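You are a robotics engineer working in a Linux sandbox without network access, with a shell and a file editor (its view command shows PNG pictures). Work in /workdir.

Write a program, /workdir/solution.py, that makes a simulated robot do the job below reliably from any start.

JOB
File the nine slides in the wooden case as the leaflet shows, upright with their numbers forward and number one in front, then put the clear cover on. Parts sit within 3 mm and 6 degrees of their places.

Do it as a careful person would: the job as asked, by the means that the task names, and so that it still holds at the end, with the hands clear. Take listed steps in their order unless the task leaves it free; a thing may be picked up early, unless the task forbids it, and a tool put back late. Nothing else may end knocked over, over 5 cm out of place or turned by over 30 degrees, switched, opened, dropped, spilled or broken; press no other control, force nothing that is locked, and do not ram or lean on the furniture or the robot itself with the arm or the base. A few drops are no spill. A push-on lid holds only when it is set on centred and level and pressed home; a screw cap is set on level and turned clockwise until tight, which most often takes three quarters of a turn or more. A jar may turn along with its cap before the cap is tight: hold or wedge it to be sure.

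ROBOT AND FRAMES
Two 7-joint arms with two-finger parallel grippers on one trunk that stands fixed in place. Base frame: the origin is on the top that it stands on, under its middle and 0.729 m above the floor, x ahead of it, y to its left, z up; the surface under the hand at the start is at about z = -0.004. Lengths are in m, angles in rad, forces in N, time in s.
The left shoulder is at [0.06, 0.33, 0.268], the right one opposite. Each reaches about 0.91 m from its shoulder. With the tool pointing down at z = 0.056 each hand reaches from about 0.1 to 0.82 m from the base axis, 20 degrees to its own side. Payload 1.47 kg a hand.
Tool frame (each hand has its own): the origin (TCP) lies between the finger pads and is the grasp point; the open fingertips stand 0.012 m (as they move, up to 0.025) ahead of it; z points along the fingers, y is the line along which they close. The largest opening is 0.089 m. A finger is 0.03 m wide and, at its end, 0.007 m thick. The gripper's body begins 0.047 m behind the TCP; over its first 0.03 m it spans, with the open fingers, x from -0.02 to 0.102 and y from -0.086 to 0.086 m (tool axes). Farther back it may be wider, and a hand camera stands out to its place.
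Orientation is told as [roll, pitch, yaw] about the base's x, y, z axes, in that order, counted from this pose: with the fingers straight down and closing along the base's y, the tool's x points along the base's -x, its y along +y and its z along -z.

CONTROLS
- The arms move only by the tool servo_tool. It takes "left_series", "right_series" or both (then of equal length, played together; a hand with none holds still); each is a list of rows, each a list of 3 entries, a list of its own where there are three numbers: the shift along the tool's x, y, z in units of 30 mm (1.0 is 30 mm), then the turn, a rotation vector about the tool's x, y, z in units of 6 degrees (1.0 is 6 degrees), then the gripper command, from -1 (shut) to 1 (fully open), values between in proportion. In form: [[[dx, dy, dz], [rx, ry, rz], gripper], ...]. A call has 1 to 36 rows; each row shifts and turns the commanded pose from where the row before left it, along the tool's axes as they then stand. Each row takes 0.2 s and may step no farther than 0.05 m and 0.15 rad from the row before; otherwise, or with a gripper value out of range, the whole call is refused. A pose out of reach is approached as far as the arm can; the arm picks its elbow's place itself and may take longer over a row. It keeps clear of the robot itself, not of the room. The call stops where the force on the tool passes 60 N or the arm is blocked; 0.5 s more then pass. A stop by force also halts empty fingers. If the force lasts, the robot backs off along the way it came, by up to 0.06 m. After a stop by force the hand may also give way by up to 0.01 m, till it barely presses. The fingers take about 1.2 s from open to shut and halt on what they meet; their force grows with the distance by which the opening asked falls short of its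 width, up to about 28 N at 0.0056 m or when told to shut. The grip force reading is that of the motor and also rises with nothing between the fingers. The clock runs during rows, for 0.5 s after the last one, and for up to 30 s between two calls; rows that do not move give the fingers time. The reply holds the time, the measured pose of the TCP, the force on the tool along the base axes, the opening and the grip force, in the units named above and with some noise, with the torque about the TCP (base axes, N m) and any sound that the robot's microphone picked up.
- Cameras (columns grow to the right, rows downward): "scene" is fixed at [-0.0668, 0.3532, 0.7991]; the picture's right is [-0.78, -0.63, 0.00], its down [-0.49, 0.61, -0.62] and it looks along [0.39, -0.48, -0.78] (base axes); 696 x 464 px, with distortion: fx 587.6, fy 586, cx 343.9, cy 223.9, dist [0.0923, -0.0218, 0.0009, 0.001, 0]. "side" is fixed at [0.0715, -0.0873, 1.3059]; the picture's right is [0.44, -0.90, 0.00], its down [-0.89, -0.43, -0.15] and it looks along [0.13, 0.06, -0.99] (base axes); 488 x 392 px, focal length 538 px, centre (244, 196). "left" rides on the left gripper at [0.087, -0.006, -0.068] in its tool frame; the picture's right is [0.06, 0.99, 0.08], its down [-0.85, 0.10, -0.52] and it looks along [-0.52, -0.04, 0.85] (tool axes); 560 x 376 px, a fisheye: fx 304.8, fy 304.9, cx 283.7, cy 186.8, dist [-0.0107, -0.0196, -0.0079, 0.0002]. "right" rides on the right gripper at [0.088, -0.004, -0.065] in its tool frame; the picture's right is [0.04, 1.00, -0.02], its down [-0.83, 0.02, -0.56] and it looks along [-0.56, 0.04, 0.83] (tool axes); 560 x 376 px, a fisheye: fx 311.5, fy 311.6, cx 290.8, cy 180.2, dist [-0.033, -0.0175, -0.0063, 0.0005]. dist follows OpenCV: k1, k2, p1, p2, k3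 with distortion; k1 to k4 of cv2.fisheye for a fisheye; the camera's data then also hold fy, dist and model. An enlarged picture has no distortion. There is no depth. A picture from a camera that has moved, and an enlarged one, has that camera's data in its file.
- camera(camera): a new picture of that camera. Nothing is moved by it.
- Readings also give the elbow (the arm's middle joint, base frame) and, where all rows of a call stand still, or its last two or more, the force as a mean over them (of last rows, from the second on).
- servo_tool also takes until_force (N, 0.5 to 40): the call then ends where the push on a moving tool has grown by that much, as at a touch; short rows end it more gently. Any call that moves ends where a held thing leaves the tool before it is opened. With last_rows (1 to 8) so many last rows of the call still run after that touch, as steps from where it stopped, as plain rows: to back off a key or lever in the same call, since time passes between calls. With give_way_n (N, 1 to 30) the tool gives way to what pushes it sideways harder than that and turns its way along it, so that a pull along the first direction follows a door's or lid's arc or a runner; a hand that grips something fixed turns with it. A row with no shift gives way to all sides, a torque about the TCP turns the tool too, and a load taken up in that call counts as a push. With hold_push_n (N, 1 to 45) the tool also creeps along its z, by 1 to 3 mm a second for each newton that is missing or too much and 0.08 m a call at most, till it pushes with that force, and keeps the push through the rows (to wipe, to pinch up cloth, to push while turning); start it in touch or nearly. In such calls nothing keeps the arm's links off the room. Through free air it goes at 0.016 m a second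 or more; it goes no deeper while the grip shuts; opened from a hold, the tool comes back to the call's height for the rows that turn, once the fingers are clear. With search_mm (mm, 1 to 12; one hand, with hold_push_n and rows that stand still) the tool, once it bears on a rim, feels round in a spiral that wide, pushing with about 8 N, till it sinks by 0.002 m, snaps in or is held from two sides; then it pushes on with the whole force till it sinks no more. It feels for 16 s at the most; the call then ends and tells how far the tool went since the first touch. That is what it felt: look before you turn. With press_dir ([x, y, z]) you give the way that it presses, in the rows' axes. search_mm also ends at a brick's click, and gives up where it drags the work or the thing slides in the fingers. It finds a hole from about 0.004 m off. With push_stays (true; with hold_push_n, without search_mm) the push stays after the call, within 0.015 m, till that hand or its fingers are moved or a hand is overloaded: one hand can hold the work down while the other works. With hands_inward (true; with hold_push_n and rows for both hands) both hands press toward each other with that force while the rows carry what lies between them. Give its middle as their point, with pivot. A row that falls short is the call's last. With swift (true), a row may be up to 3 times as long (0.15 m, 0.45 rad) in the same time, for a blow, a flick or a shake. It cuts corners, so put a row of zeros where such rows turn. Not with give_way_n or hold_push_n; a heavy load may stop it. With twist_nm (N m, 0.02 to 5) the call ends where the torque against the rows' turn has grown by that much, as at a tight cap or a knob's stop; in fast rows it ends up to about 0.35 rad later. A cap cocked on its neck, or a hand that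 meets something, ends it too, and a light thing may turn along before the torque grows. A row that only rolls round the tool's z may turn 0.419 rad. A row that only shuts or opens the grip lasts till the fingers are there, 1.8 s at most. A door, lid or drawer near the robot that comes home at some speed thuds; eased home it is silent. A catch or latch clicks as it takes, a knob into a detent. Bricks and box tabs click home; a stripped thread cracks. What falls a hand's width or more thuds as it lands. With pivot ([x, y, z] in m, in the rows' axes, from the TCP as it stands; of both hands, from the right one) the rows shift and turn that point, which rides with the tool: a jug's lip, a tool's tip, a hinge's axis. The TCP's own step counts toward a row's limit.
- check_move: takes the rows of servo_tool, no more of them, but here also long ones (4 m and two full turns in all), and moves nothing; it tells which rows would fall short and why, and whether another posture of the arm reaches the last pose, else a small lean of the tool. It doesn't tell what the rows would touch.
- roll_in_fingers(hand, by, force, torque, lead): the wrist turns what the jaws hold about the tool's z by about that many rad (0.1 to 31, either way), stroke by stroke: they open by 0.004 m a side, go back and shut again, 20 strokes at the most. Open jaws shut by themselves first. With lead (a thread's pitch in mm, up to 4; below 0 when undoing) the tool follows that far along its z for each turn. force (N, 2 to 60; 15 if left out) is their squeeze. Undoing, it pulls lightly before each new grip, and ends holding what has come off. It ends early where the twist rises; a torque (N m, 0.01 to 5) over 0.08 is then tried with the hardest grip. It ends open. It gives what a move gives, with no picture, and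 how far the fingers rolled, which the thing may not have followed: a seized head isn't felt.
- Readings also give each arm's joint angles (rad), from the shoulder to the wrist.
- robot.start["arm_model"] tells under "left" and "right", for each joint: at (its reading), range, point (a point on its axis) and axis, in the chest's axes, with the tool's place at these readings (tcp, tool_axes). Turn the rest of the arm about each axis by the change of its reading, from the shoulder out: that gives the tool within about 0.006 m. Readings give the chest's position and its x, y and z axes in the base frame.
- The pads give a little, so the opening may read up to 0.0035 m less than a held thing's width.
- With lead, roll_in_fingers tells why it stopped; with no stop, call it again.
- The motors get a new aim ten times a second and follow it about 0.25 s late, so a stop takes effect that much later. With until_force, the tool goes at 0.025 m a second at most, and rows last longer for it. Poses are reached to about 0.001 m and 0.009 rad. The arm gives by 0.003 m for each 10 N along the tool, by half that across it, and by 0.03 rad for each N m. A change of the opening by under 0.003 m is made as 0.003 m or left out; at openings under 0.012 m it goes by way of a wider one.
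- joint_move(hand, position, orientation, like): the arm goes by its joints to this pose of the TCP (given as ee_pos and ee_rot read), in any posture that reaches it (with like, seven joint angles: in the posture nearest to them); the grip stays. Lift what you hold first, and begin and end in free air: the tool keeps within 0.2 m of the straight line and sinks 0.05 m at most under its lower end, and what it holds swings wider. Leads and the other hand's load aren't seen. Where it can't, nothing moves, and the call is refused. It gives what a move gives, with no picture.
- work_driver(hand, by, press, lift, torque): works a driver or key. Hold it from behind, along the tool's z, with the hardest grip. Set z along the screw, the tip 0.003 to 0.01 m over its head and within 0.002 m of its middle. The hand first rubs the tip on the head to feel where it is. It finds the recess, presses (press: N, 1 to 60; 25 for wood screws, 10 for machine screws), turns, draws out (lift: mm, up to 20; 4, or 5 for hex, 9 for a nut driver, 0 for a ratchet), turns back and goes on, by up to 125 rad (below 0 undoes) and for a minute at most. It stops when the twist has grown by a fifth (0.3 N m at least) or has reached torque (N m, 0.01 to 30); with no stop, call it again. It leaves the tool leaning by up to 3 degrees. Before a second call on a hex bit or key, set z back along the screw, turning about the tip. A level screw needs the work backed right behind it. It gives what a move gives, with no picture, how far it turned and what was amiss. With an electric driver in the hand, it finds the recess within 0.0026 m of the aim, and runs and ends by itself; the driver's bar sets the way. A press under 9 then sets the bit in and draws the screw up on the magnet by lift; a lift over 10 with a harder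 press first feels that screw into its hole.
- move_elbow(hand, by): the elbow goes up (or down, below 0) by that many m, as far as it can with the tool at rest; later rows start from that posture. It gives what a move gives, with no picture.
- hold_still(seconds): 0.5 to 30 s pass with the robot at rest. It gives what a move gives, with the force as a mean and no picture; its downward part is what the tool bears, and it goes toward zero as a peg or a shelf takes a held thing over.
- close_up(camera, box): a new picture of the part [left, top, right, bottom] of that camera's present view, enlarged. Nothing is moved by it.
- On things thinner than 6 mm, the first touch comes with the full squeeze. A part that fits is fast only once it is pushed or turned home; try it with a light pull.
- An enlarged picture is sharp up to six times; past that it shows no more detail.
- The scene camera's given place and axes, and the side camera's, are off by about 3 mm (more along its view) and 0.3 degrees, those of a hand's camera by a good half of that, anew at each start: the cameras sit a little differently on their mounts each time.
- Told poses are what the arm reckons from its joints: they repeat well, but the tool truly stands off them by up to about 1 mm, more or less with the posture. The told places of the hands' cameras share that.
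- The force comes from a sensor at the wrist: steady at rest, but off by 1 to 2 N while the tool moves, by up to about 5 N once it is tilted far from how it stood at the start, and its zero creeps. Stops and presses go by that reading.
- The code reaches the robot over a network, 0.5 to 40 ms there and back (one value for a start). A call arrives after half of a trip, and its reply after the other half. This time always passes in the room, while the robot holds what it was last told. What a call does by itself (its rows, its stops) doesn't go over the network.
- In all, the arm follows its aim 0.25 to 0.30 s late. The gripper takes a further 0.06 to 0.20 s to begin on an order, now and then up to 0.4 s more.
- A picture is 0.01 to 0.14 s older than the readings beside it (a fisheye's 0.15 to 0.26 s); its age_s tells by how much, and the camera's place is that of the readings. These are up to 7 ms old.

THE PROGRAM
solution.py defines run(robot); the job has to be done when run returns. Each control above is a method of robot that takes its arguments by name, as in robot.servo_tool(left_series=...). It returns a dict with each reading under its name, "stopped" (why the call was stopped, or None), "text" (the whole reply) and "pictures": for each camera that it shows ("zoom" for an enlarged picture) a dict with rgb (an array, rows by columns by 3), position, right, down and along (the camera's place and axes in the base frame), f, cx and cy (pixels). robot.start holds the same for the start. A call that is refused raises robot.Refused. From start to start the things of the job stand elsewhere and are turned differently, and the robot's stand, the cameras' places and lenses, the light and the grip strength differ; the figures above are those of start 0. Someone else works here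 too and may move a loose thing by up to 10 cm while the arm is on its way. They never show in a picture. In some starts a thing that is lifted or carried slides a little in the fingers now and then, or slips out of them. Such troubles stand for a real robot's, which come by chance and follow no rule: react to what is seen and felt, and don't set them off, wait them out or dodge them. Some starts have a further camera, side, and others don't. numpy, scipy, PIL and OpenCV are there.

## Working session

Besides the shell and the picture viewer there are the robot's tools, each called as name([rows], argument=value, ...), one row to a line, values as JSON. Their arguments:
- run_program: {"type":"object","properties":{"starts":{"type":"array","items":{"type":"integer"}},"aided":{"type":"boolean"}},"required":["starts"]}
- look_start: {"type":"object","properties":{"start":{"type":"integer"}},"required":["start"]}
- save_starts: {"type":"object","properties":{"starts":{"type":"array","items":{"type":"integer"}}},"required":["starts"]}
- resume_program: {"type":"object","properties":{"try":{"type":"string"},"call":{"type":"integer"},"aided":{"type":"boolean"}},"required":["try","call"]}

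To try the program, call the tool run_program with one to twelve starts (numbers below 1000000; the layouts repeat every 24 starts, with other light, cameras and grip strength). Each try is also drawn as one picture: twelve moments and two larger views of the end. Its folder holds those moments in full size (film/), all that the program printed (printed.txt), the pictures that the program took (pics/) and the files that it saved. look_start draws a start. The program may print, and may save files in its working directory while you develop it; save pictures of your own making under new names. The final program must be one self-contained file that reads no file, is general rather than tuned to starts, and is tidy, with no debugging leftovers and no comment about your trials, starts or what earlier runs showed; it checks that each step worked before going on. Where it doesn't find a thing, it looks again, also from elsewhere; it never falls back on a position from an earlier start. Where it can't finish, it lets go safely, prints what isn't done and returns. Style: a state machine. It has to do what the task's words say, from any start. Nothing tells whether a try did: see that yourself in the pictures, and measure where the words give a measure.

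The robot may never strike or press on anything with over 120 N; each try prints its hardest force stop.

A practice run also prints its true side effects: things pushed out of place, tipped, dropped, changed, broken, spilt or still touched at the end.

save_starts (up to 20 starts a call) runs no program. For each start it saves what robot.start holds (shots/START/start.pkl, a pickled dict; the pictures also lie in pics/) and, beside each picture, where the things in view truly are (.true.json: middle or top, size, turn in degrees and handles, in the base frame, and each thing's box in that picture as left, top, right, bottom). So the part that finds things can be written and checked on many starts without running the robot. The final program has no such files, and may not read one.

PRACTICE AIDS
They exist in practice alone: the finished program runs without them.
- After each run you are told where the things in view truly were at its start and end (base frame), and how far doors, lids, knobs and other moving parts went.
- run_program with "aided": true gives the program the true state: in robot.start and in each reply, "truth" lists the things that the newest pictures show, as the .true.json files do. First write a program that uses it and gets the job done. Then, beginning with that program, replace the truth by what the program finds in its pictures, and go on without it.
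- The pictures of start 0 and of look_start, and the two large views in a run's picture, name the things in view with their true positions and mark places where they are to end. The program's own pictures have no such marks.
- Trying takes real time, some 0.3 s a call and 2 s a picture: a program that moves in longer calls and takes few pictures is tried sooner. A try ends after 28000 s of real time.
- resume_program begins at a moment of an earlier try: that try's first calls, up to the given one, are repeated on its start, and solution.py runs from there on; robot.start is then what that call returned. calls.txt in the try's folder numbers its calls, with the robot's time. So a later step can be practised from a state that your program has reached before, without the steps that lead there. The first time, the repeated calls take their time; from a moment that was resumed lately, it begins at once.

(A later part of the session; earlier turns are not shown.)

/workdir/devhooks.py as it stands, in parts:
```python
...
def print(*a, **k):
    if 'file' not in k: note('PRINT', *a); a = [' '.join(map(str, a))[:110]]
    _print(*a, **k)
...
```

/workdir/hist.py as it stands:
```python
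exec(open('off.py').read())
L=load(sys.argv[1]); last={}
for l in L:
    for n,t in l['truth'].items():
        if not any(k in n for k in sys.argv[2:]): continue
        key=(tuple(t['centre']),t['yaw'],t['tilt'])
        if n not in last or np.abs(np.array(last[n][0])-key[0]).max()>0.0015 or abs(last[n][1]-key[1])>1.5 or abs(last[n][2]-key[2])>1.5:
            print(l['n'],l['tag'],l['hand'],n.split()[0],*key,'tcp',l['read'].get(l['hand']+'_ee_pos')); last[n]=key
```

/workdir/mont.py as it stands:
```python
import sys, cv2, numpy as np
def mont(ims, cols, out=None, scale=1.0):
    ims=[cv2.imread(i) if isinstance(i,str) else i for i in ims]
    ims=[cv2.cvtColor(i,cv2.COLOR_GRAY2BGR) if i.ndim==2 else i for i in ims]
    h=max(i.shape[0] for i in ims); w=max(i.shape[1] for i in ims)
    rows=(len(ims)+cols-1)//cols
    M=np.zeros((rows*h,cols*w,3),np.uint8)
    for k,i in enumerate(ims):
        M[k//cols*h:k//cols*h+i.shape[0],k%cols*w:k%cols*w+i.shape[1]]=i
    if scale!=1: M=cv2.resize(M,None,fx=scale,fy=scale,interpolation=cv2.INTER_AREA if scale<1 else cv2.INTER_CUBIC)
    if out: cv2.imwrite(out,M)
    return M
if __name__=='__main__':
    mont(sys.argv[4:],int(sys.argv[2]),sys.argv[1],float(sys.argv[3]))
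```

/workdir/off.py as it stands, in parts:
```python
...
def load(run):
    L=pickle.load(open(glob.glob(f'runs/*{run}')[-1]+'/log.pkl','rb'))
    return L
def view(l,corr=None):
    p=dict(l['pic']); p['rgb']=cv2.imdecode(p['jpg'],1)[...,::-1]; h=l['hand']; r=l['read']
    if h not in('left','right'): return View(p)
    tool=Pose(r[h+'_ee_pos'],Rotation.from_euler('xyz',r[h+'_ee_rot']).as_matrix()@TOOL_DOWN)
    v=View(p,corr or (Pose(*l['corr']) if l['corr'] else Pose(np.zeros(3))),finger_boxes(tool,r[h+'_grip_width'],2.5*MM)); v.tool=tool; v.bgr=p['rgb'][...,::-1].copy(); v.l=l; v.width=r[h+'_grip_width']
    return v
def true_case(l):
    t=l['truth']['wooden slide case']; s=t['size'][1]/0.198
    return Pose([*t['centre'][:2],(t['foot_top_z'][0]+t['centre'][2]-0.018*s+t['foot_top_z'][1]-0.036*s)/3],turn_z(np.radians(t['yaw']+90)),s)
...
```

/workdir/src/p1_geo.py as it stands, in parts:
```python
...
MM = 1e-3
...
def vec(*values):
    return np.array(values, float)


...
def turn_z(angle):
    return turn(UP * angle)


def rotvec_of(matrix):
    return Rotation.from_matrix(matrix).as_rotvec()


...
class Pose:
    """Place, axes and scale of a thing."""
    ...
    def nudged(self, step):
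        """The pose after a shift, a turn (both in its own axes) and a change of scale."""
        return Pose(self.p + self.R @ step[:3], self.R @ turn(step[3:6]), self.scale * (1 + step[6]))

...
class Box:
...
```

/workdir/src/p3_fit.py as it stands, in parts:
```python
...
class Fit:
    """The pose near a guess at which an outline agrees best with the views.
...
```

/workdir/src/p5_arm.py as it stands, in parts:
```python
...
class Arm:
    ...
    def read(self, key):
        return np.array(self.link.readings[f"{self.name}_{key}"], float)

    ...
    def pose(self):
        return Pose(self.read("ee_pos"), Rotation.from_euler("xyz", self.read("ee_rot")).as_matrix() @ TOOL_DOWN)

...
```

```bash
cd /workdir; grep -v "label\|plan \|== read_slide\|\] fit \[0.[6-9]" runs/015_start3/notes.txt | cut -c1-170 | sed -n 28,200p
```

```text
[74] views 3
[74] slide 0.641 0.555 seen 1.0 white(0.0 2.2 -1.4 | -179.9)
[74] slide 0.608 0.49 seen 1.0 orange(0.8 1.0 -1.8 | -1.0)
[74] slide 0.587 0.564 seen 1.0 blue(0.1 0.6 -0.3 | -0.6)
[74] cover 0.62 err(0.8 1.1 -2.0 | -0.8) tilt 0.0/0
[106] == take_slide  t=146 left
[119] at grip [-0.02  0.16  0.12] [-2.1   1.83  0.84] 0.204
[120] shut 0.003
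[122] == insert_slide  t=164 left
[125] case 0.869 0.818 [ 0.19 -0.77  0.  ] err(0.7 0.3 -0.3 | -0.3) s 0.9456/0.9444
[125] held hover w 0.0027 teal(0.2 0.3 0.4 | 0.1)
[128] in [ 0.04 -0.36 -2.64] [-0.5 -0.2  0.3] 2.739
[130] == check_slide  t=174 left
[134] check 0.844 0.74 [-0.48  0.45 -1.67] teal(1.3 0.7 -1.4 | -0.3) tilt 1/2
[134] == take_slide  t=177 left
[143] PRINT take_slide: it is no longer where it was
[143] == recover  t=189 left
[144] == survey  t=190 left [ 0.29  0.14 -0.  ]
[157] views 3
[157] slide 0.926 0.861 seen 0.189 teal(1.4 0.2 0.3 | -0.5) tilt 3/2
[157] slide 0.838 0.833 seen 1.0 yellow(0.2 0.7 -0.3 | 0.0)
[157] slide 0.806 0.774 seen 1.0 black(0.6 0.2 -1.0 | -179.4)
[157] slide 0.777 0.764 seen 1.0 green(0.7 1.0 -0.8 | -179.6)
[157] slide 0.759 0.68 seen 1.0 red(0.1 0.3 -0.1 | 179.7)
[157] slide 0.729 0.672 seen 1.0 pink(0.7 0.9 -0.4 | 179.7)
[157] slide 0.562 0.437 seen 1.0 pink(4.5 2.1 -10.0 | 179.6) tilt 4/0
[157] slide 0.491 0.448 seen 1.0 pink(-0.1 2.5 -19.7 | 1.3) tilt 175/0
[157] slide 0.46 0.432 seen 0.498 black(-4.0 -95.6 -12.5 | -17.4) tilt 16/0
[157] slide 0.446 0.374 seen 1.0 green(9.6 0.3 -14.0 | -1.0) tilt 151/0
[157] slide 0.425 0.214 seen 1.0 red(5.5 -25.7 -1.3 | -166.6)
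[157] cover 0.22 err(39.3 121.0 -5.8 | 20.0) tilt 0.0/0
[166] == take_slide  t=226 left
[179] at grip [ 0.62  0.8  -0.04] [-2.86 -0.48 -1.23] 1.013
[180] shut 0.003
[182] == insert_slide  t=244 left
[184]    stopped: joint_move stopped (left hand): the held thing left the tool; the commanded pose is now the measured one
[184] PRINT insert_slide: stopped (left hand): the held thing left the tool; the commanded pose is now the measured one
[184] == recover  t=248 left
[186] == survey  t=250 left [ 0.33  0.07 -0.  ]
[201] views 3
[201] slide 0.874 0.766 seen 0.239 teal(0.4 0.4 0.1 | -180.0) tilt 4/3
[201] slide 0.839 0.814 seen 1.0 black(0.8 0.1 -1.0 | -179.9)
[201] slide 0.821 0.805 seen 1.0 green(1.0 0.8 -0.8 | -179.5)
[201] slide 0.79 0.745 seen 0.933 pink(0.8 0.8 0.0 | -90.6) tilt 90/90
[201] slide 0.468 0.451 seen 1.0 green(125.8 -6.9 5.2 | 170.9) tilt 146/0
[201] slide 0.445 0.434 seen 0.926 teal(104.6 -9.4 -9.0 | -16.9) tilt 0/3
[201] slide 0.444 0.386 seen 1.0 black(-7.8 23.3 -1.0 | 2.6)
[201] cover 0.335 err(164.4 144.2 -6.2 | 87.2) tilt 0.0/0
[216] == take_slide  t=297 left
[229] at grip [-0.14 -0.36 -0.06] [-0.07 -3.95  1.11] 0.392
[230] shut 0.003
[232] == insert_slide  t=316 left
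[232] == hand_over  t=316 left
[232] PRINT hand_over: the other hand cannot take the slide
[232] == recover  t=316 left
[234] == insert_slide  t=318 left
[234] == hand_over  t=318 left
[234] PRINT hand_over: the other hand cannot take the slide
[234] == recover  t=318 left
[236] == put_back  t=320 left
[240]    stopped: servo_tool stopped in row 25 (left hand): the force on the tool changed by as much as was asked; the commanded pose now lies on the row's line, as far a
[241]    stopped: servo_tool stopped in row 2 (left hand): the force on the tool changed by as much as was asked; the commanded pose now lies on the row's line, as far al
[243] == survey  t=334 left [ 0.3   0.35 -0.  ]
[258] views 3
[258] slide 0.83 0.805 seen 0.765 yellow(0.2 0.4 -0.0 | 179.6)
[258] slide 0.736 0.706 seen 1.0 red(0.1 0.7 -2.7 | 180.0) tilt 180/0
[258] slide 0.511 0.451 seen 0.71 yellow(-0.7 -1.6 10.7 | -179.1) tilt 81/0
[258] slide 0.474 0.444 seen 0.92 yellow(15.7 12.3 -24.6 | -164.9) tilt 90/0
[258] slide 0.468 0.36 seen 0.632 yellow(13.0 -5.2 0.7 | -166.8) tilt 2/0
[258] cover 0.137 err(106.3 476.5 -3.1 | -64.1) tilt 0.0/0
[261] fit [0.4] 0.344 seen 0.466 yellow(-2.2 -0.3 9.9 | -178.0) tilt 81/0
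[267] == take_slide  t=372 left
[276] fit [0.59, 0.65, 0.77] 0.554 seen 0.916 red(-0.3 0.8 -6.0 | -0.3) tilt 180/0
[280] at grip [-0.16 -0.05  0.52] [-0.9   1.08 -2.25] 0.545
[281] shut 0.003
[283] == insert_slide  t=392 left
[283] == hand_over  t=392 left
[283] meeting [0.38 0.05 0.2 ] 0.047 [-11.01   0.    29.07] [-1.08  0.23  1.11  2.63  1.5   1.37  1.98] [ 1.27 -0.18 -0.69  2.52  1.5   0.73 -2.22]
[297] at grip [-0.34  0.8  -0.44] [2.99 2.24 1.81] 0.973
[298] shut 0.047
[300] == insert_slide  t=423 right
[305] case 0.503 0.254 [-0.92  1.37  0.  ] err(-0.2 1.5 -0.4 | -0.8) s 0.9456/0.9444
[305] == find_case  t=435 right
[307] found 0.092 0.077 err(117.3 -0.3 -0.4 | -4.7) s 0.9689/0.9444
[308] found 0.111 0.093 err(131.1 72.1 -0.4 | -10.2) s 0.8893/0.9444
[309] found 0.325 0.182 err(126.1 -111.8 -0.4 | -87.2) s 0.8428/0.9444
[310] found 0.139 0.087 err(71.2 70.8 -0.4 | 87.9) s 0.9052/0.9444
[314] found 0.513 0.293 err(-16.2 1.3 -0.4 | -0.8) s 0.9481/0.9444
[315] found 0.399 0.183 err(25.5 2.0 -0.4 | -0.8) s 0.9465/0.9444
[316] found 0.399 0.147 err(-50.4 0.6 -0.4 | -0.8) s 0.9479/0.9444
[317] found 0.087 0.065 err(-13.8 34.5 -0.4 | 37.9) s 0.9088/0.9444
[321] found 0.66 0.572 err(2.3 1.2 -0.4 | -0.8) s 0.9450/0.9444
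[321] == insert_slide  t=447 right
[324] case 0.423 0.078 [-1.92  0.26  0.  ] err(0.5 1.4 -0.4 | -0.8) s 0.9456/0.9444
[324] == find_case  t=452 right
[326] found 0.173 0.162 err(117.9 3.3 -0.4 | -1.3) s 0.9421/0.9444
[327] found 0.095 0.061 err(119.5 44.9 -0.4 | -47.6) s 0.8992/0.9444
[328] found 0.33 0.188 err(126.2 -112.2 -0.4 | -87.2) s 0.8422/0.9444
[329] found 0.114 0.094 err(132.4 -36.9 -0.4 | 52.4) s 0.9211/0.9444
[333] found 0.505 0.268 err(-16.5 1.3 -0.4 | -0.8) s 0.9492/0.9444
[334] found 0.408 0.2 err(25.3 2.2 -0.4 | -0.8) s 0.9477/0.9444
[335] found 0.082 0.076 err(-18.8 32.9 -0.4 | 41.2) s 1.0065/0.9444
[336] found 0.075 0.032 err(25.1 98.4 -0.4 | -81.4) s 0.8673/0.9444
[340] found 0.669 0.586 err(2.6 1.3 -0.4 | -0.8) s 0.9457/0.9444
[340] == insert_slide  t=464 right
[343] case 0.517 0.255 [-1.3  -0.11  0.  ] err(1.4 1.1 -0.4 | -0.8) s 0.9456/0.9444
[343] == find_case  t=470 right
[345] found 0.21 0.124 err(106.5 3.4 -0.4 | -0.8) s 0.9435/0.9444
[346] found 0.094 0.056 err(125.3 46.9 -0.4 | -48.0) s 0.9099/0.9444
[347] found 0.318 0.141 err(128.8 -116.6 -0.4 | -87.2) s 0.8509/0.9444
[348] found 0.185 0.161 err(122.8 -53.8 -0.4 | -84.1) s 0.8869/0.9444
[354] found 0.49 0.206 err(-16.5 1.1 -0.4 | -0.8) s 0.9470/0.9444
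[355] found 0.486 0.209 err(17.8 1.7 -0.4 | -0.8) s 0.9460/0.9444
[356] found 0.396 0.148 err(-50.2 0.4 -0.4 | -0.8) s 0.9480/0.9444
[357] found 0.075 0.039 err(24.8 98.0 -0.4 | -81.7) s 0.8679/0.9444
[361] found 0.67 0.586 err(2.2 1.2 -0.4 | -0.8) s 0.9449/0.9444
[361] == insert_slide  t=485 right
[364] case 0.432 0.082 [-1.78  0.41  0.  ] err(0.5 1.5 -0.4 | -0.8) s 0.9456/0.9444
[364] == find_case  t=491 right
[366] found 0.191 0.171 err(118.1 3.9 -0.4 | -0.9) s 0.9408/0.9444
[367] found 0.096 0.063 err(123.3 43.9 -0.4 | -48.2) s 0.9327/0.9444
[368] found 0.329 0.164 err(126.3 -111.7 -0.4 | -87.1) s 0.8442/0.9444
[369] found 0.148 0.105 err(70.4 70.4 -0.4 | 87.7) s 0.9026/0.9444
[373] found 0.501 0.249 err(-16.4 1.1 -0.4 | -0.8) s 0.9478/0.9444
[374] found 0.384 0.116 err(27.1 2.0 -0.4 | -0.8) s 0.9473/0.9444
[375] found 0.399 0.152 err(-50.5 0.3 -0.4 | -0.8) s 0.9483/0.9444
[376] found 0.089 0.083 err(-13.4 30.5 -0.4 | 43.4) s 0.9522/0.9444
[380] found 0.675 0.584 err(2.1 0.9 -0.4 | -0.8) s 0.9449/0.9444
[380] == insert_slide  t=502 right
[383] case 0.5 0.24 [-2.29  0.92  0.  ] err(-0.1 1.7 -0.4 | -0.8) s 0.9456/0.9444
[383] == find_case  t=508 right
[385] found 0.174 0.158 err(118.2 3.6 -0.4 | -1.3) s 0.9441/0.9444
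[386] found 0.094 0.063 err(125.4 46.0 -0.4 | -47.7) s 0.9360/0.9444
[387] found 0.335 0.206 err(126.4 -111.8 -0.4 | -87.1) s 0.8448/0.9444
[388] found 0.088 0.053 err(134.6 -33.6 -0.4 | 56.3) s 0.9829/0.9444
[392] found 0.505 0.26 err(-16.6 1.0 -0.4 | -0.8) s 0.9472/0.9444
[393] found 0.399 0.184 err(26.9 1.8 -0.4 | -0.8) s 0.9467/0.9444
[394] found 0.379 0.087 err(-48.2 0.4 -0.4 | -0.8) s 0.9473/0.9444
[395] found 0.081 0.035 err(24.6 97.5 -0.4 | -81.6) s 0.8662/0.9444
[399] found 0.664 0.58 err(2.1 1.3 -0.4 | -0.8) s 0.9454/0.9444
[399] == insert_slide  t=519 right
[402] case 0.457 0.073 [0.11 0.53 0.  ] err(2.2 1.8 -0.4 | -0.8) s 0.9456/0.9444
[402] == find_case  t=524 right
[404] found 0.174 0.124 err(115.8 3.8 -0.4 | -1.2) s 0.9422/0.9444
[405] found 0.082 0.05 err(122.3 42.3 -0.4 | -47.8) s 0.9414/0.9444
[406] found 0.325 0.163 err(126.4 -111.7 -0.4 | -87.2) s 0.8437/0.9444
[407] found 0.142 0.105 err(70.9 70.9 -0.4 | 87.8) s 0.9053/0.9444
[411] found 0.634 0.427 err(0.4 1.3 -0.4 | -0.8) s 0.9467/0.9444
[411] == insert_slide  t=530 right
[414] case 0.504 0.262 [-0.65  0.3   0.  ] err(-0.2 1.6 -0.4 | -0.8) s 0.9456/0.9444
[414] == find_case  t=536 right
[416] found 0.208 0.139 err(105.4 3.8 -0.4 | -0.9) s 0.9419/0.9444
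[417] found 0.102 0.064 err(122.1 47.0 -0.4 | -48.3) s 0.8975/0.9444
[418] found 0.313 0.166 err(126.4 -115.3 -0.4 | -87.1) s 0.8428/0.9444
[419] found 0.111 0.108 err(113.7 82.4 -0.4 | -42.2) s 0.9089/0.9444
[423] found 0.501 0.244 err(-16.3 1.3 -0.4 | -0.8) s 0.9477/0.9444
[424] found 0.392 0.137 err(24.3 2.1 -0.4 | -0.8) s 0.9475/0.9444
[425] found 0.403 0.164 err(-50.5 0.6 -0.4 | -0.8) s 0.9483/0.9444
[426] found 0.089 0.072 err(-15.1 34.6 -0.4 | 39.3) s 0.8915/0.9444
[430] found 0.668 0.578 err(2.3 0.9 -0.4 | -0.8) s 0.9456/0.9444
[430] == insert_slide  t=548 right
[433] case 0.509 0.245 [-1.16  0.66  0.  ] err(1.1 1.5 -0.4 | -0.8) s 0.9456/0.9444
[433] == find_case  t=554 right
[435] found 0.092 0.056 err(115.3 28.5 -0.4 | -51.7) s 0.9091/0.9444
[436] found 0.247 0.19 err(103.1 3.6 -0.4 | -0.8) s 0.9439/0.9444
[437] found 0.121 0.108 err(105.4 86.5 -0.4 | -40.3) s 0.8909/0.9444
[438] found 0.157 0.136 err(124.0 3.3 -0.4 | -1.4) s 0.9455/0.9444
[444] found 0.463 0.237 err(14.6 1.7 -0.4 | -0.8) s 0.9465/0.9444
[445] found 0.471 0.19 err(-16.5 1.1 -0.4 | -0.8) s 0.9466/0.9444
[446] found 0.398 0.148 err(-50.6 0.4 -0.4 | -0.8) s 0.9477/0.9444
[447] found 0.094 0.074 err(13.2 57.2 -0.4 | -0.8) s 0.9618/0.9444
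[451] found 0.66 0.592 err(2.2 1.3 -0.4 | -0.8) s 0.9458/0.9444
[451] == insert_slide  t=569 right
```

```bash
cd /workdir && tail -18 runs/015_start16/notes.txt | cut -c1-170; grep -n "text:\|stopped\|REFUSED" runs/015_start16/notes.txt | cut -c1-200; grep "plan " runs/015_start16/notes.txt | grep -v "w 0.003" | cut -c1-170
```

```text
[397] plan right 0.138 room 18.921 w 0.064 [ 0.    0.   32.56] lean 0.0 yaw 0.205
[397] plan right 0.09 room 18.921 w 0.064 [ 0.    0.   32.56] lean 0.0 yaw -2.937
[406] fit [0.8, 0.7, 0.86] 0.781 seen 1.0 err(-0.2 -0.4 1.6 | -0.4) tilt 1.0/0
[410] at grip [ 0.39 -0.5   0.26] [-1.39  1.04 -4.36] 0.684
[411] shut 0.065
[412] == put_cover  t=580 right
[415] case 0.652 0.637 [0.1  0.11 0.  ] err(0.8 0.4 1.0 | 0.1) s 0.9458/0.9394
[415] held hover w 0.0645 err(0.1 0.4 1.3 | 0.2) tilt 0.3/1
[417]    stopped: servo_tool stopped in row 13 (right hand): the force on the tool changed by as much as was asked; the commanded pose now lies on the row's line, as far 
[418]    stopped: servo_tool stopped in row 3 (right hand): the force on the tool changed by as much as was asked; the commanded pose now lies on the row's line, as far a
[418] on [ 0.34  0.43 -1.18] [ 0.1  0.  -0.1]
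[420] == check_cover  t=591 right
[421] plan left 1.0 room 13.067 w 0.064 [ 0.    0.   32.56] lean 0.0 yaw -0.121
[421] plan right 0.15 room 13.067 w 0.064 [ 0.    0.   32.56] lean 0.0 yaw -0.121
[432] fit [0.74, 0.74, 0.7] 0.712 seen 1.0 err(-0.2 -0.1 1.1 | -0.4) tilt 1.3/0
[432] cover off [-0.27 -1.01 -0.1 ] [-17.46  13.82  -7.69]
[432] == finish  t=605 right
[432] == put_back  t=605 right
133:[260]    stopped: servo_tool stopped in row 10 (left hand): the force on the tool changed by as much as was asked; the commanded pose now lies on the row's line, as far along as the tool got
134:[261]    stopped: servo_tool stopped in row 4 (left hand): the force on the tool changed by as much as was asked; the commanded pose now lies on the row's line, as far along as the tool got
200:[417]    stopped: servo_tool stopped in row 13 (right hand): the force on the tool changed by as much as was asked; the commanded pose now lies on the row's line, as far along as the tool got
201:[418]    stopped: servo_tool stopped in row 3 (right hand): the force on the tool changed by as much as was asked; the commanded pose now lies on the row's line, as far along as the tool got
[229] plan left 3.302 room -1.613 w 0.047 [ 8.   -0.   32.01] lean 0.01 yaw -3.05
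[229] plan left 1.123 room 4.467 w 0.047 [ 5.7   0.   31.26] lean 0.252 yaw -3.05
[236] plan left 3.268 room -1.322 w 0.047 [-8.    0.   32.01] lean 0.007 yaw -3.051
[236] plan left 1.129 room 4.418 w 0.047 [-5.7   0.   31.26] lean 0.256 yaw -3.052
[397] plan right 0.138 room 18.921 w 0.064 [ 0.    0.   32.56] lean 0.0 yaw 0.205
[397] plan right 0.09 room 18.921 w 0.064 [ 0.    0.   32.56] lean 0.0 yaw -2.937
[421] plan left 1.0 room 13.067 w 0.064 [ 0.    0.   32.56] lean 0.0 yaw -0.121
[421] plan right 0.15 room 13.067 w 0.064 [ 0.    0.   32.56] lean 0.0 yaw -0.121
```

```bash
cd /workdir && awk -F'[][]' '$2>=134 && $2<=232' runs/015_start3/notes.txt | grep "fit \|label\|plan " | cut -c1-170; echo ....; awk -F'[][]' '$2>451' runs/015_start3/notes.txt | grep -v "label\|found\|== read_slide\|\] fit \[0.[6-9]\|== find_case\|== insert\|case 0.[45]\|shut\|at grip\|check\|views\|slide 0.4" | cut -c1-150 | head -90
```

```text
[134] label 9 [0.95 0.75]
[134] plan left 1.219 room 26.129 w 0.003 [ 0.    0.   30.12] lean 0.046 yaw 1.668
[134] plan left 0.299 room 26.286 w 0.003 [ 0.    0.   37.12] lean 0.046 yaw 1.668
[143] fit [0.61, 0.38, 0.67] 0.512 seen 0.876 pink(1.3 2.6 0.0 | -0.9) tilt 4/0
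[157] plan left -0.046 room 27.213 w 0.003 [ 0.    0.   30.12] lean 0.0 yaw 1.905
[160] fit [0.9] 0.866 seen 0.828 black(0.3 0.1 -0.7 | 0.1)
[160] label 7 [0.95 0.63]
[160] plan left 2.342 room -0.886 w 0.003 [ 0.    0.   30.12] lean 0.002 yaw 1.671
[160] plan left 0.433 room 3.021 w 0.003 [ 0.    0.   42.12] lean 0.002 yaw 1.671
[163] fit [0.74] 0.631 seen 0.431 pink(0.4 1.9 -0.3 | 179.6)
[163] label 1 [0.12 0.1 ]
[166] fit [0.77, 0.69] 0.534 seen 0.365 pink(0.5 1.9 -0.4 | 179.5)
[166] label 8 [0.94 0.82]
[166] plan left 3.556 room -0.947 w 0.003 [ 0.    0.   30.12] lean 0.008 yaw 1.667
[166] plan left 2.641 room -0.992 w 0.003 [ 0.    0.   37.12] lean 0.008 yaw 1.667
[166] plan left 0.442 room 3.187 w 0.003 [ 0.    0.   42.12] lean 0.008 yaw 1.667
[175] fit [0.83, 0.77, 0.84] 0.791 seen 0.513 pink(0.5 0.6 -0.4 | -0.0)
[201] plan left 1.117 room 3.084 w 0.047 [-21.27   5.7   -0.  ] lean 0.277 yaw 1.604
[204] fit [0.86] 0.786 seen 0.649 pink(0.3 0.3 0.5 | -88.4) tilt 91/90
[207] fit [0.84, 0.87] 0.792 seen 0.655 pink(0.5 0.9 -0.0 | 90.8) tilt 90/90
[207] plan left -0.046 room 32.078 w 0.003 [ 0.    0.   30.12] lean 0.002 yaw 1.413
[210] fit [0.87] 0.826 seen 0.839 yellow(0.5 0.4 -0.1 | 180.0)
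[210] label 2 [0.94 0.73]
[210] plan right 0.245 room 32.935 w 0.003 [ 0.    0.   30.12] lean 0.005 yaw 1.669
[210] plan left 0.138 room 22.031 w 0.003 [  0.   -12.    30.12] lean 0.005 yaw 1.669
[213] fit [0.8] 0.719 seen 0.632 red(-0.3 1.0 1.1 | 179.2) tilt 3/0
[213] label 1 [0.63 0.57]
[216] fit [0.73, 0.53] 0.574 seen 0.67 red(-0.8 0.8 -0.3 | -179.5) tilt 3/0
[216] label 4 [0.29 0.23]
[216] plan left 1.226 room 31.603 w 0.003 [ 0.    0.   30.12] lean 0.05 yaw 1.683
[216] plan left 0.306 room 34.471 w 0.003 [ 0.    0.   37.12] lean 0.05 yaw 1.683
[225] fit [0.75, 0.76, 0.8] 0.672 seen 0.893 red(0.1 0.3 -0.6 | 179.6)
....
[553]    stopped: servo_tool stopped in row 8 (right hand): the held thing left the tool; the commanded pose is now the measured one
[553] PRINT insert_slide: stopped in row 8 (right hand): the held thing left the tool; the commanded pose is now the measured one
[553] == recover  t=666 right
[557] == survey  t=672 left [ 0.34  0.05 -0.  ]
[570] slide 0.833 0.82 seen 1.0 black(0.7 0.2 -1.4 | -179.8)
[570] slide 0.799 0.723 seen 0.923 red(1.2 0.1 -0.6 | 178.4) tilt 99/98
[570] slide 0.782 0.732 seen 0.803 pink(1.6 0.7 -0.3 | -90.2) tilt 90/90
[570] slide 0.733 0.703 seen 1.0 green(0.4 0.4 -0.8 | 2.8) tilt 75/75
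[570] cover 0.317 err(-3.3 136.3 -8.7 | -1.3) tilt 0.0/0
[570] plan left 0.713 room 6.828 w 0.047 [-21.27  -0.    -5.7 ] lean 0.108 yaw 1.705
[573] plan left 0.712 room 2.318 w 0.047 [-21.27   0.     5.7 ] lean 0.014 yaw 0.143
[573] plan left 0.697 room 2.318 w 0.047 [-21.27   0.     5.7 ] lean 0.014 yaw -2.999
[576] == take_slide  t=706 left
[576] plan left 2.462 room 1.603 w 0.047 [21.27 -5.7   0.  ] lean 0.28 yaw 1.609
[592] == hand_over  t=727 left
[592] meeting [0.33 0.05 0.13] 0.047 [ 0.    0.   32.02] [ 0.53 -0.3   0.    2.77  1.32  0.68  2.59] [ 0.81 -0.13 -0.01  2.59  1.46  0.52  0.83]
[616] case 0.907 0.899 [-0.14 -4.29  0.  ] err(0.6 1.5 -0.4 | -0.7) s 0.9456/0.9444
[616] held hover w 0.0473 pink(2.2 0.8 0.4 | -0.1) tilt 0/2
[619]    stopped: servo_tool stopped in row 9 (right hand): the force on the tool changed by as much as was asked; the commanded pose now lies on the 
[620]    stopped: servo_tool stopped in row 3 (right hand): the force on the tool changed by as much as was asked; the commanded pose now lies on the 
[620] in [ -1.57  -0.05 -13.89] [ 1.6 -0.5  0.8] 13.992
[626] == take_slide  t=784 right
[626] plan left 1.159 room 31.861 w 0.003 [ 0.    0.   30.12] lean 0.004 yaw 1.903
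[626] plan left 0.239 room 38.861 w 0.003 [ 0.    0.   37.12] lean 0.004 yaw 1.903
[649] case 0.889 0.865 [ 0.39 -1.06  0.  ] err(1.0 0.5 -0.3 | -0.1) s 0.9456/0.9444
[649] held hover w 0.0027 black(1.0 0.2 -0.3 | 0.3)
[652] in [  0.24  -0.3  -13.77] [-0.4 -0.2 -0.1] 13.865
[658] == take_slide  t=823 left
[658] plan right 1.154 room 28.477 w 0.003 [ 0.    0.   30.12] lean 0.003 yaw -1.483
[658] plan right 0.234 room 28.494 w 0.003 [ 0.    0.   37.12] lean 0.003 yaw -1.483
[679] case 0.817 0.732 [-0.41  0.82  0.  ] err(0.6 1.3 -0.4 | -0.7) s 0.9456/0.9444
[679] held hover w 0.0027 orange(0.4 0.5 -1.6 | -0.4)
[682] in [  0.29   0.24 -13.82] [ 0.  -0.1 -0.3] 14.417
[688] == take_slide  t=861 right
[688] plan left 1.164 room 15.749 w 0.003 [ 0.    0.   30.12] lean 0.008 yaw 1.877
[688] plan left 0.244 room 22.529 w 0.003 [ 0.    0.   37.12] lean 0.008 yaw 1.877
[699] fit [0.2, 0.25, 0.23] 0.197 seen 0.761 green(24.5 0.2 17.9 | 6.5) tilt 2/75
[699] PRINT take_slide: it is no longer where it was
[699] == recover  t=877 left
[700] == survey  t=878 left [ 0.34  0.15 -0.  ]
[713] slide 0.824 0.816 seen 1.0 yellow(0.4 0.6 -0.4 | 179.8)
[713] slide 0.802 0.713 seen 1.0 red(1.1 0.3 -0.4 | 178.2) tilt 99/98
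[713] slide 0.762 0.721 seen 1.0 green(0.5 0.3 -0.7 | -0.4) tilt 75/75
[713] slide 0.674 0.354 seen 0.652 teal(10.9 -3.5 -14.1 | 0.8) tilt 166/0
[713] slide 0.631 0.441 seen 0.286 teal(-6.7 1.4 -8.6 | -0.8) tilt 23/0
[713] slide 0.579 0.545 seen 0.548 pink(0.2 1.4 6.0 | -0.8) tilt 35/0
[713] slide 0.575 0.522 seen 0.666 teal(2.3 -0.5 10.3 | -166.2) tilt 45/0
[713] slide 0.538 0.362 seen 0.296 black(-6.1 -0.7 -9.7 | -0.8) tilt 93/0
[713] slide 0.514 0.491 seen 0.398 black(2.0 1.4 5.7 | -1.4) tilt 89/0
[713] cover 0.413 err(51.6 153.1 -3.3 | 88.9) tilt 0.0/0
[713] == take_slide  t=897 left
[713] plan left 1.85 room 3.13 w 0.047 [-21.27   0.     5.7 ] lean 0.028 yaw 0.131
[713] plan left 1.848 room 3.13 w 0.047 [-21.27   0.     5.7 ] lean 0.028 yaw -3.011
[731] == hand_over  t=930 left
[731] meeting [0.33 0.05 0.13] 0.003 [ 0.    0.   37.12] [ 0.62 -0.3  -0.    2.74  1.12  0.58  1.26] [ 1.84 -0.33 -1.    2.64  0.7   0.25 -2.99]
[753] case 0.823 0.696 [0.38 0.01 0.  ] err(0.9 1.3 -0.4 | -0.7) s 0.9456/0.9444
[753] held hover w 0.0027 green(0.2 1.6 3.7 | -0.7)
[756] in [  0.01   0.02 -13.32] [ 0.4 -0.2 -0.2] 13.321
[762] == take_slide  t=976 right
[762] plan right 1.156 room 21.275 w 0.003 [ 0.    0.   30.12] lean 0.003 yaw -1.364
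[762] plan right 0.236 room 21.289 w 0.003 [ 0.    0.   37.12] lean 0.003 yaw -1.364
[780]    stopped: servo_tool stopped in row 5 (right hand): the held thing left the tool; the commanded pose is now the measured one
[780] PRINT take_slide: stopped in row 5 (right hand): the held thing left the tool; the commanded pose is now the measured one
[780] == recover  t=1001 right
[782] == survey  t=1003 right [ 0.33 -0.17 -0.  ]
[795] slide 0.69 0.676 seen 1.0 white(-0.1 1.7 -1.5 | 176.3) tilt 91/90
[795] slide 0.675 0.655 seen 1.0 blue(0.3 0.8 -0.7 | 179.2)
[795] slide 0.544 0.465 seen 1.0 blue(0.6 0.7 -17.4 | 179.2) tilt 5/0
[795] cover 0.641 err(1.2 1.8 -2.0 | -0.6) tilt 0.0/0
[795] plan right 1.423 room 1.779 w 0.047 [-11.01   0.    29.07] lean 0.37 yaw 0.044
[798] fit [0.26] 0.182 seen 0.461 teal(3.2 0.8 11.1 | -166.8) tilt 45/0
[798] plan right 3.213 room -2.207 w 0.047 [  5.7   -0.   -31.27] lean 0.063 yaw -3.108
[803] fit [0.54] 0.135 seen 0.552 teal(10.0 -4.9 -12.7 | 1.2) tilt 166/0
[803] plan right 0.318 room 0.72 w 0.003 [ 0.    0.   30.12] lean 0.093 yaw -1.478
[806] fit [0.43] 0.271 seen 0.546 blue(1.5 -0.2 -17.4 | 178.5) tilt 7/0
[806] plan right 0.755 room 1.6 w 0.047 [-22.02   0.     0.  ] lean 0.012 yaw -3.078
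[806] plan right 0.718 room 11.017 w 0.047 [-22.02  -0.     0.  ] lean 0.012 yaw -1.507
[809] == take_slide  t=1048 right
[809] plan right 1.838 room 2.751 w 0.047 [-22.02   0.     0.  ] lean 0.011 yaw -3.078
[825] == hand_over  t=1071 right
[825] meeting [0.33 0.05 0.13] 0.003 [ 0.    0.   37.12] [ 0.9  -0.09 -0.08  2.57  1.5   0.5   1.05] [ 0.49 -0.36 -0.    2.78  1.24  0.72 -0.5 ]
[845] case 0.842 0.721 [-0.24 -0.8   0.  ] err(0.7 0.5 -0.3 | -0.1) s 0.9456/0.9444
[845] held hover w 0.0027 white(0.5 -0.3 4.0 | 0.1)
[848] in [  0.43  -0.09 -13.08] [-0.6 -0.5 -0.5] 13.447
[854] == take_slide  t=1111 left
[854] plan right 1.155 room 21.809 w 0.003 [ 0.    0.   30.12] lean 0.003 yaw -1.481
[854] plan right 0.235 room 21.809 w 0.003 [ 0.    0.   37.12] lean 0.003 yaw -1.481
[875] case 0.806 0.746 [0.12 0.41 0.  ] err(0.8 0.9 -0.4 | -0.8) s 0.9456/0.9444
[875] held hover w 0.0027 blue(0.1 0.4 0.1 | -0.4)
[878] in [ -0.82   0.32 -13.04] [-0.7  0.  -0.3] 13.879
```

```bash
cd /workdir && python3 hist.py 015_start3 "wooden" "green l" "red l" "pink l" | cut -c1-150; grep "\] cal\|\] case" runs/015_start3/notes.txt | head -12; python3 - <<'E'
exec(open('off.py').read())
L=load('015_start3'); ims=[]
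for l in L:
    if l['n'] in (137,140,143,213,216,276,305,324): ims.append(view(l).bgr)
mont(ims,4,'v/a.png',0.8)
E
```

```text
1  left wooden (0.303, 0.049, 0.015) -88.0 0 tcp [0.4371, 0.1542, 0.2874]
1  left red (0.216, 0.212, 0.022) 96.0 0 tcp [0.4371, 0.1542, 0.2874]
1  left green (0.337, 0.152, 0.022) 107.0 0 tcp [0.4371, 0.1542, 0.2874]
1  left pink (0.289, 0.139, 0.022) 96.0 0 tcp [0.4371, 0.1542, 0.2874]
191 survey left pink (0.317, 0.05, 0.022) 92.0 90 tcp [0.3439, 0.1297, 0.2847]
248 survey left red (0.304, 0.349, 0.016) 157.0 0 tcp [0.3125, 0.4066, 0.2848]
290 hand_over right red (0.38, 0.055, 0.198) 0.0 89 tcp [0.3808, -0.0242, 0.2731]
305 insert_slide right red (0.355, 0.051, 0.106) 92.0 180 tcp [0.3437, 0.051, 0.1348]
313 find_case right red (0.312, 0.054, 0.332) 91.0 139 tcp [0.3267, 0.0548, 0.3647]
320 find_case right red (0.311, -0.067, 0.332) 90.0 139 tcp [0.3265, -0.0658, 0.3649]
324 insert_slide right red (0.36, 0.05, 0.101) 91.0 176 tcp [0.3466, 0.0506, 0.1344]
332 find_case right red (0.314, 0.055, 0.333) 91.0 139 tcp [0.3287, 0.0564, 0.3649]
339 find_case right red (0.314, -0.065, 0.332) 90.0 139 tcp [0.3287, -0.0648, 0.3647]
343 insert_slide right red (0.357, 0.051, 0.101) 92.0 176 tcp [0.3452, 0.0507, 0.1345]
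353 find_case right red (0.313, 0.054, 0.333) 91.0 140 tcp [0.3277, 0.0556, 0.3652]
360 find_case right red (0.313, -0.065, 0.332) 90.0 139 tcp [0.3285, -0.0641, 0.364]
364 insert_slide right red (0.359, 0.051, 0.103) 91.0 176 tcp [0.3457, 0.0513, 0.1356]
372 find_case right red (0.313, 0.055, 0.332) 90.0 140 tcp [0.3273, 0.0555, 0.3645]
379 find_case right red (0.313, -0.065, 0.333) 90.0 139 tcp [0.3278, -0.0639, 0.3653]
383 insert_slide right red (0.359, 0.05, 0.102) 91.0 176 tcp [0.3456, 0.0503, 0.135]
391 find_case right red (0.314, 0.054, 0.332) 90.0 139 tcp [0.3289, 0.055, 0.3642]
398 find_case right red (0.313, -0.065, 0.333) 90.0 139 tcp [0.3277, -0.0638, 0.365]
402 insert_slide right red (0.359, 0.05, 0.102) 91.0 176 tcp [0.3458, 0.0505, 0.1347]
410 find_case right red (0.313, 0.055, 0.332) 90.0 140 tcp [0.3269, 0.0559, 0.3649]
414 insert_slide right red (0.355, 0.051, 0.102) 91.0 176 tcp [0.3421, 0.0511, 0.1348]
422 find_case right red (0.313, 0.054, 0.33) 90.0 143 tcp [0.3273, 0.0553, 0.3647]
429 find_case right red (0.312, -0.065, 0.33) 90.0 143 tcp [0.3264, -0.0641, 0.3646]
433 insert_slide right red (0.361, 0.051, 0.097) 91.0 172 tcp [0.3462, 0.0509, 0.1352]
443 find_case right red (0.311, 0.055, 0.327) 90.0 144 tcp [0.3281, 0.0554, 0.3646]
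450 find_case right red (0.312, -0.066, 0.327) 90.0 143 tcp [0.3284, -0.0644, 0.3648]
454 insert_slide right red (0.361, 0.05, 0.097) 92.0 172 tcp [0.3452, 0.0506, 0.1349]
462 find_case right red (0.312, 0.055, 0.327) 90.0 143 tcp [0.3284, 0.0564, 0.3647]
469 find_case right red (0.311, -0.065, 0.326) 90.0 144 tcp [0.3279, -0.0642, 0.3644]
473 insert_slide right red (0.361, 0.051, 0.096) 91.0 172 tcp [0.3452, 0.0511, 0.1347]
481 find_case right red (0.311, 0.054, 0.327) 90.0 144 tcp [0.3273, 0.0551, 0.3646]
488 find_case right red (0.311, -0.064, 0.327) 90.0 143 tcp [0.3276, -0.0635, 0.3648]
492 insert_slide right red (0.361, 0.05, 0.097) 91.0 172 tcp [0.3459, 0.0502, 0.1353]
500 find_case right red (0.311, 0.054, 0.327) 90.0 144 tcp [0.3269, 0.0556, 0.3646]
507 find_case right red (0.312, -0.065, 0.327) 90.0 143 tcp [0.3284, -0.0642, 0.3651]
511 insert_slide right red (0.36, 0.051, 0.097) 91.0 172 tcp [0.3441, 0.0512, 0.1354]
519 find_case right red (0.311, 0.053, 0.327) 90.0 144 tcp [0.3278, 0.0544, 0.3648]
526 find_case right red (0.311, -0.065, 0.326) 90.0 144 tcp [0.3274, -0.0641, 0.3641]
530 insert_slide right red (0.361, 0.051, 0.097) 91.0 172 tcp [0.3456, 0.051, 0.1352]
538 find_case right red (0.312, 0.055, 0.326) 90.0 144 tcp [0.3282, 0.0565, 0.3641]
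543 insert_slide right red (0.36, 0.053, 0.097) 91.0 172 tcp [0.3437, 0.0528, 0.1352]
551 find_case right red (0.311, 0.055, 0.326) 90.0 144 tcp [0.3272, 0.0565, 0.3643]
560 survey left red (0.359, 0.111, 0.008) -172.0 98 tcp [0.3508, 0.1096, 0.2848]
560 survey left green (0.312, 0.153, 0.006) 98.0 75 tcp [0.3508, 0.1096, 0.2848]
560 survey left pink (0.312, 0.05, 0.022) 92.0 90 tcp [0.3508, 0.1096, 0.2848]
599 hand_over right wooden (0.303, 0.045, 0.015) -88.0 0 tcp [0.3406, -0.0353, 0.1587]
599 hand_over right pink (0.329, 0.05, 0.128) 11.0 45 tcp [0.3406, -0.0353, 0.1587]
616 insert_slide right pink (0.352, 0.051, 0.105) -89.0 2 tcp [0.3541, 0.0518, 0.138]
626 check_slide right pink (0.354, 0.047, 0.032) -88.0 0 tcp [0.3751, 0.0475, 0.1045]
736 hand_over right green (0.328, 0.047, 0.128) 180.0 35 tcp [0.3291, -0.0384, 0.1733]
753 insert_slide right green (0.304, 0.044, 0.11) -88.0 0 tcp [0.3041, 0.0456, 0.1507]
762 check_slide right green (0.303, 0.045, 0.032) -88.0 1 tcp [0.2638, 0.0454, 0.1111]
939 hand_over right red (0.329, 0.046, 0.128) -180.0 51 tcp [0.3295, -0.0478, 0.1497]
954 insert_slide right red (0.236, 0.041, 0.107) -88.0 1 tcp [0.2359, 0.0428, 0.1425]
963 check_slide right red (0.236, 0.043, 0.032) -88.0 2 tcp [0.1962, 0.0426, 0.1042]
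992 check_cover right red (0.235, 0.043, 0.032) -88.0 0 tcp [0.3034, 0.0463, 0.1029]
[11] case 0.889 0.797 [ 0.43  0.5  -0.4 ] err(1.4 -0.5 1.6 | -0.3) s 0.9388/0.9444
[14] case 0.87 0.794 [-0.12  0.96 -1.88] err(0.9 -0.1 0.2 | -0.4) s 0.9388/0.9444
[19] case 0.885 0.844 [-0.79  1.08 -2.  ] err(0.3 -0.0 0.1 | -0.4) s 0.9388/0.9444
[22] case 0.905 0.827 [-0.42  2.01 -1.98] err(0.6 0.9 0.1 | -0.3) s 0.9388/0.9444
[27] case 0.886 0.852 [ 0.05  1.87 -1.96] err(1.0 0.8 0.2 | -0.3) s 0.9388/0.9444
[27] cal 5 0.201 [ 0.07  0.14 -1.25] err(0.7 0.4 -0.3 | -0.3) s 0.9456/0.9444
[45] case 0.892 0.811 [0.83 1.21 0.56] err(1.5 1.5 0.3 | -0.7) s 0.9456/0.9444
[48] case 0.873 0.833 [0.42 0.87 0.82] err(1.1 1.2 0.5 | -0.7) s 0.9456/0.9444
[53] case 0.871 0.843 [-0.1   1.11  0.65] err(0.6 1.4 0.4 | -0.7) s 0.9456/0.9444
[56] case 0.9 0.832 [-1.34  0.54  0.32] err(-0.5 0.8 0.0 | -0.7) s 0.9456/0.9444
[61] case 0.887 0.841 [-0.14 -0.17  0.44] err(0.6 0.2 0.2 | -0.8) s 0.9456/0.9444
[61] cal 5 0.262 [-0.   -0.77  0.26] err(0.5 1.0 -0.4 | -0.8) s 0.9456/0.9444
```

View /workdir/v/a.png

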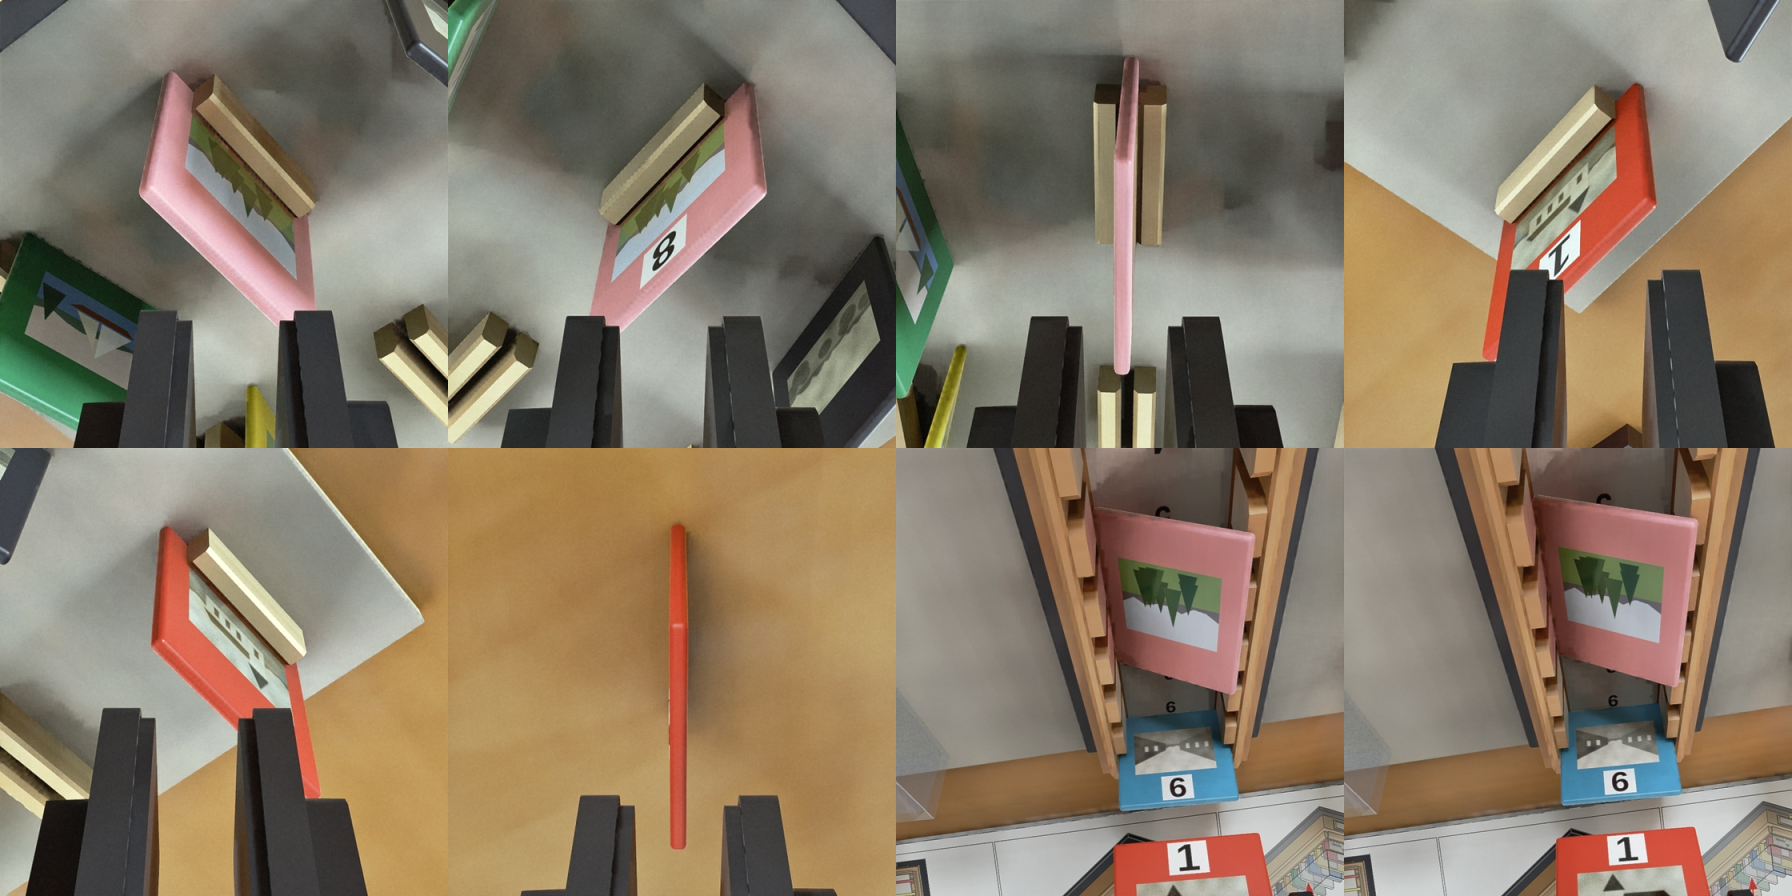

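```bash
cd /workdir && cat > t5.py <<'E'
exec(open('off.py').read())
note=lambda *a:None
rng=np.random.default_rng(1)
HOLDER=vec(-7,-18,-26)*MM,vec(7,18,-15)*MM
res={}
for run in ['013_start1','015_start3','015_start16']:
    L=load(run); T=[l for l in L if l['tag']=='take_slide']
    for i in range(0,len(T)-2):
        if T[i+2]['n']-T[i]['n']>8: continue
        V=[view(l) for l in T[i:i+3]]; l=T[i+2]
        S={n:t for n,t in l['truth'].items() if n.endswith('lecture slide')}
        n=min(S,key=lambda n:np.linalg.norm(S[n]['centre'][:2]-V[2].tool.p[:2])); t=S[n]
        if t['tilt']>3: continue
        P=Pose(t['centre'],turn_z(np.radians(t['yaw']+90)),true_case(l).scale)
        ref=Fit(P,slide_outline,V,[.001]*3+[.01]*3+[0]); P=ref.pose
        for k in range(4):
            g=P.nudged(np.r_[rng.normal(0,1.5e-3,3),rng.normal(0,0.025,3),0])
            def f(g,s,b=()): return Fit(g,slide_outline,V,[s]*3+[s*15]*3+[0],b)
            a=f(g,.003); b=f(g,.005); h=f(g,.003,[Box(g,*HOLDER)])
            for name,r in (('3',a),('5',b),('3+3',f(a.pose,.003)),('5+2',f(b.pose,.002)),('h3',h),('h3+3',f(h.pose,.003,[Box(h.pose,*HOLDER)]))):
                res.setdefault(name,[]).append([np.linalg.norm(r.pose.p-P.p)*1e3,np.degrees(np.linalg.norm(rotvec_of(P.R.T@r.pose.R))),min(r.supports)])
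for k,v in res.items(): v=np.array(v); print(k,len(v),'pos',np.percentile(v[:,0],[50,90,97,100]),'rot',np.percentile(v[:,1],[50,90,97,100]),'sup',np.percentile(v[:,2],[0,3,10,50]))
E
time python3 t5.py
```

```text
3 112 pos [0.03 0.21 0.89 1.38] rot [0.07 0.53 1.67 3.14] sup [0.43 0.5  0.59 0.76]
5 112 pos [0.03 0.25 0.94 4.84] rot [0.06 0.69 1.54 3.16] sup [0.43 0.47 0.59 0.76]
3+3 112 pos [0.02 0.17 0.27 1.44] rot [0.05 0.19 0.73 3.3 ] sup [0.44 0.55 0.59 0.76]
5+2 112 pos [0.02 0.14 0.5  4.81] rot [0.05 0.18 0.82 2.6 ] sup [0.46 0.5  0.62 0.76]
h3 112 pos [0.08 0.23 0.34 5.44] rot [0.13 0.33 0.68 2.44] sup [0.4  0.69 0.71 0.8 ]
h3+3 112 pos [0.07 0.19 0.34 5.5 ] rot [0.09 0.3  0.34 0.79] sup [0.37 0.69 0.71 0.8 ]
real	0m23.734s
user	0m45.578s
sys	0m0.432s
```

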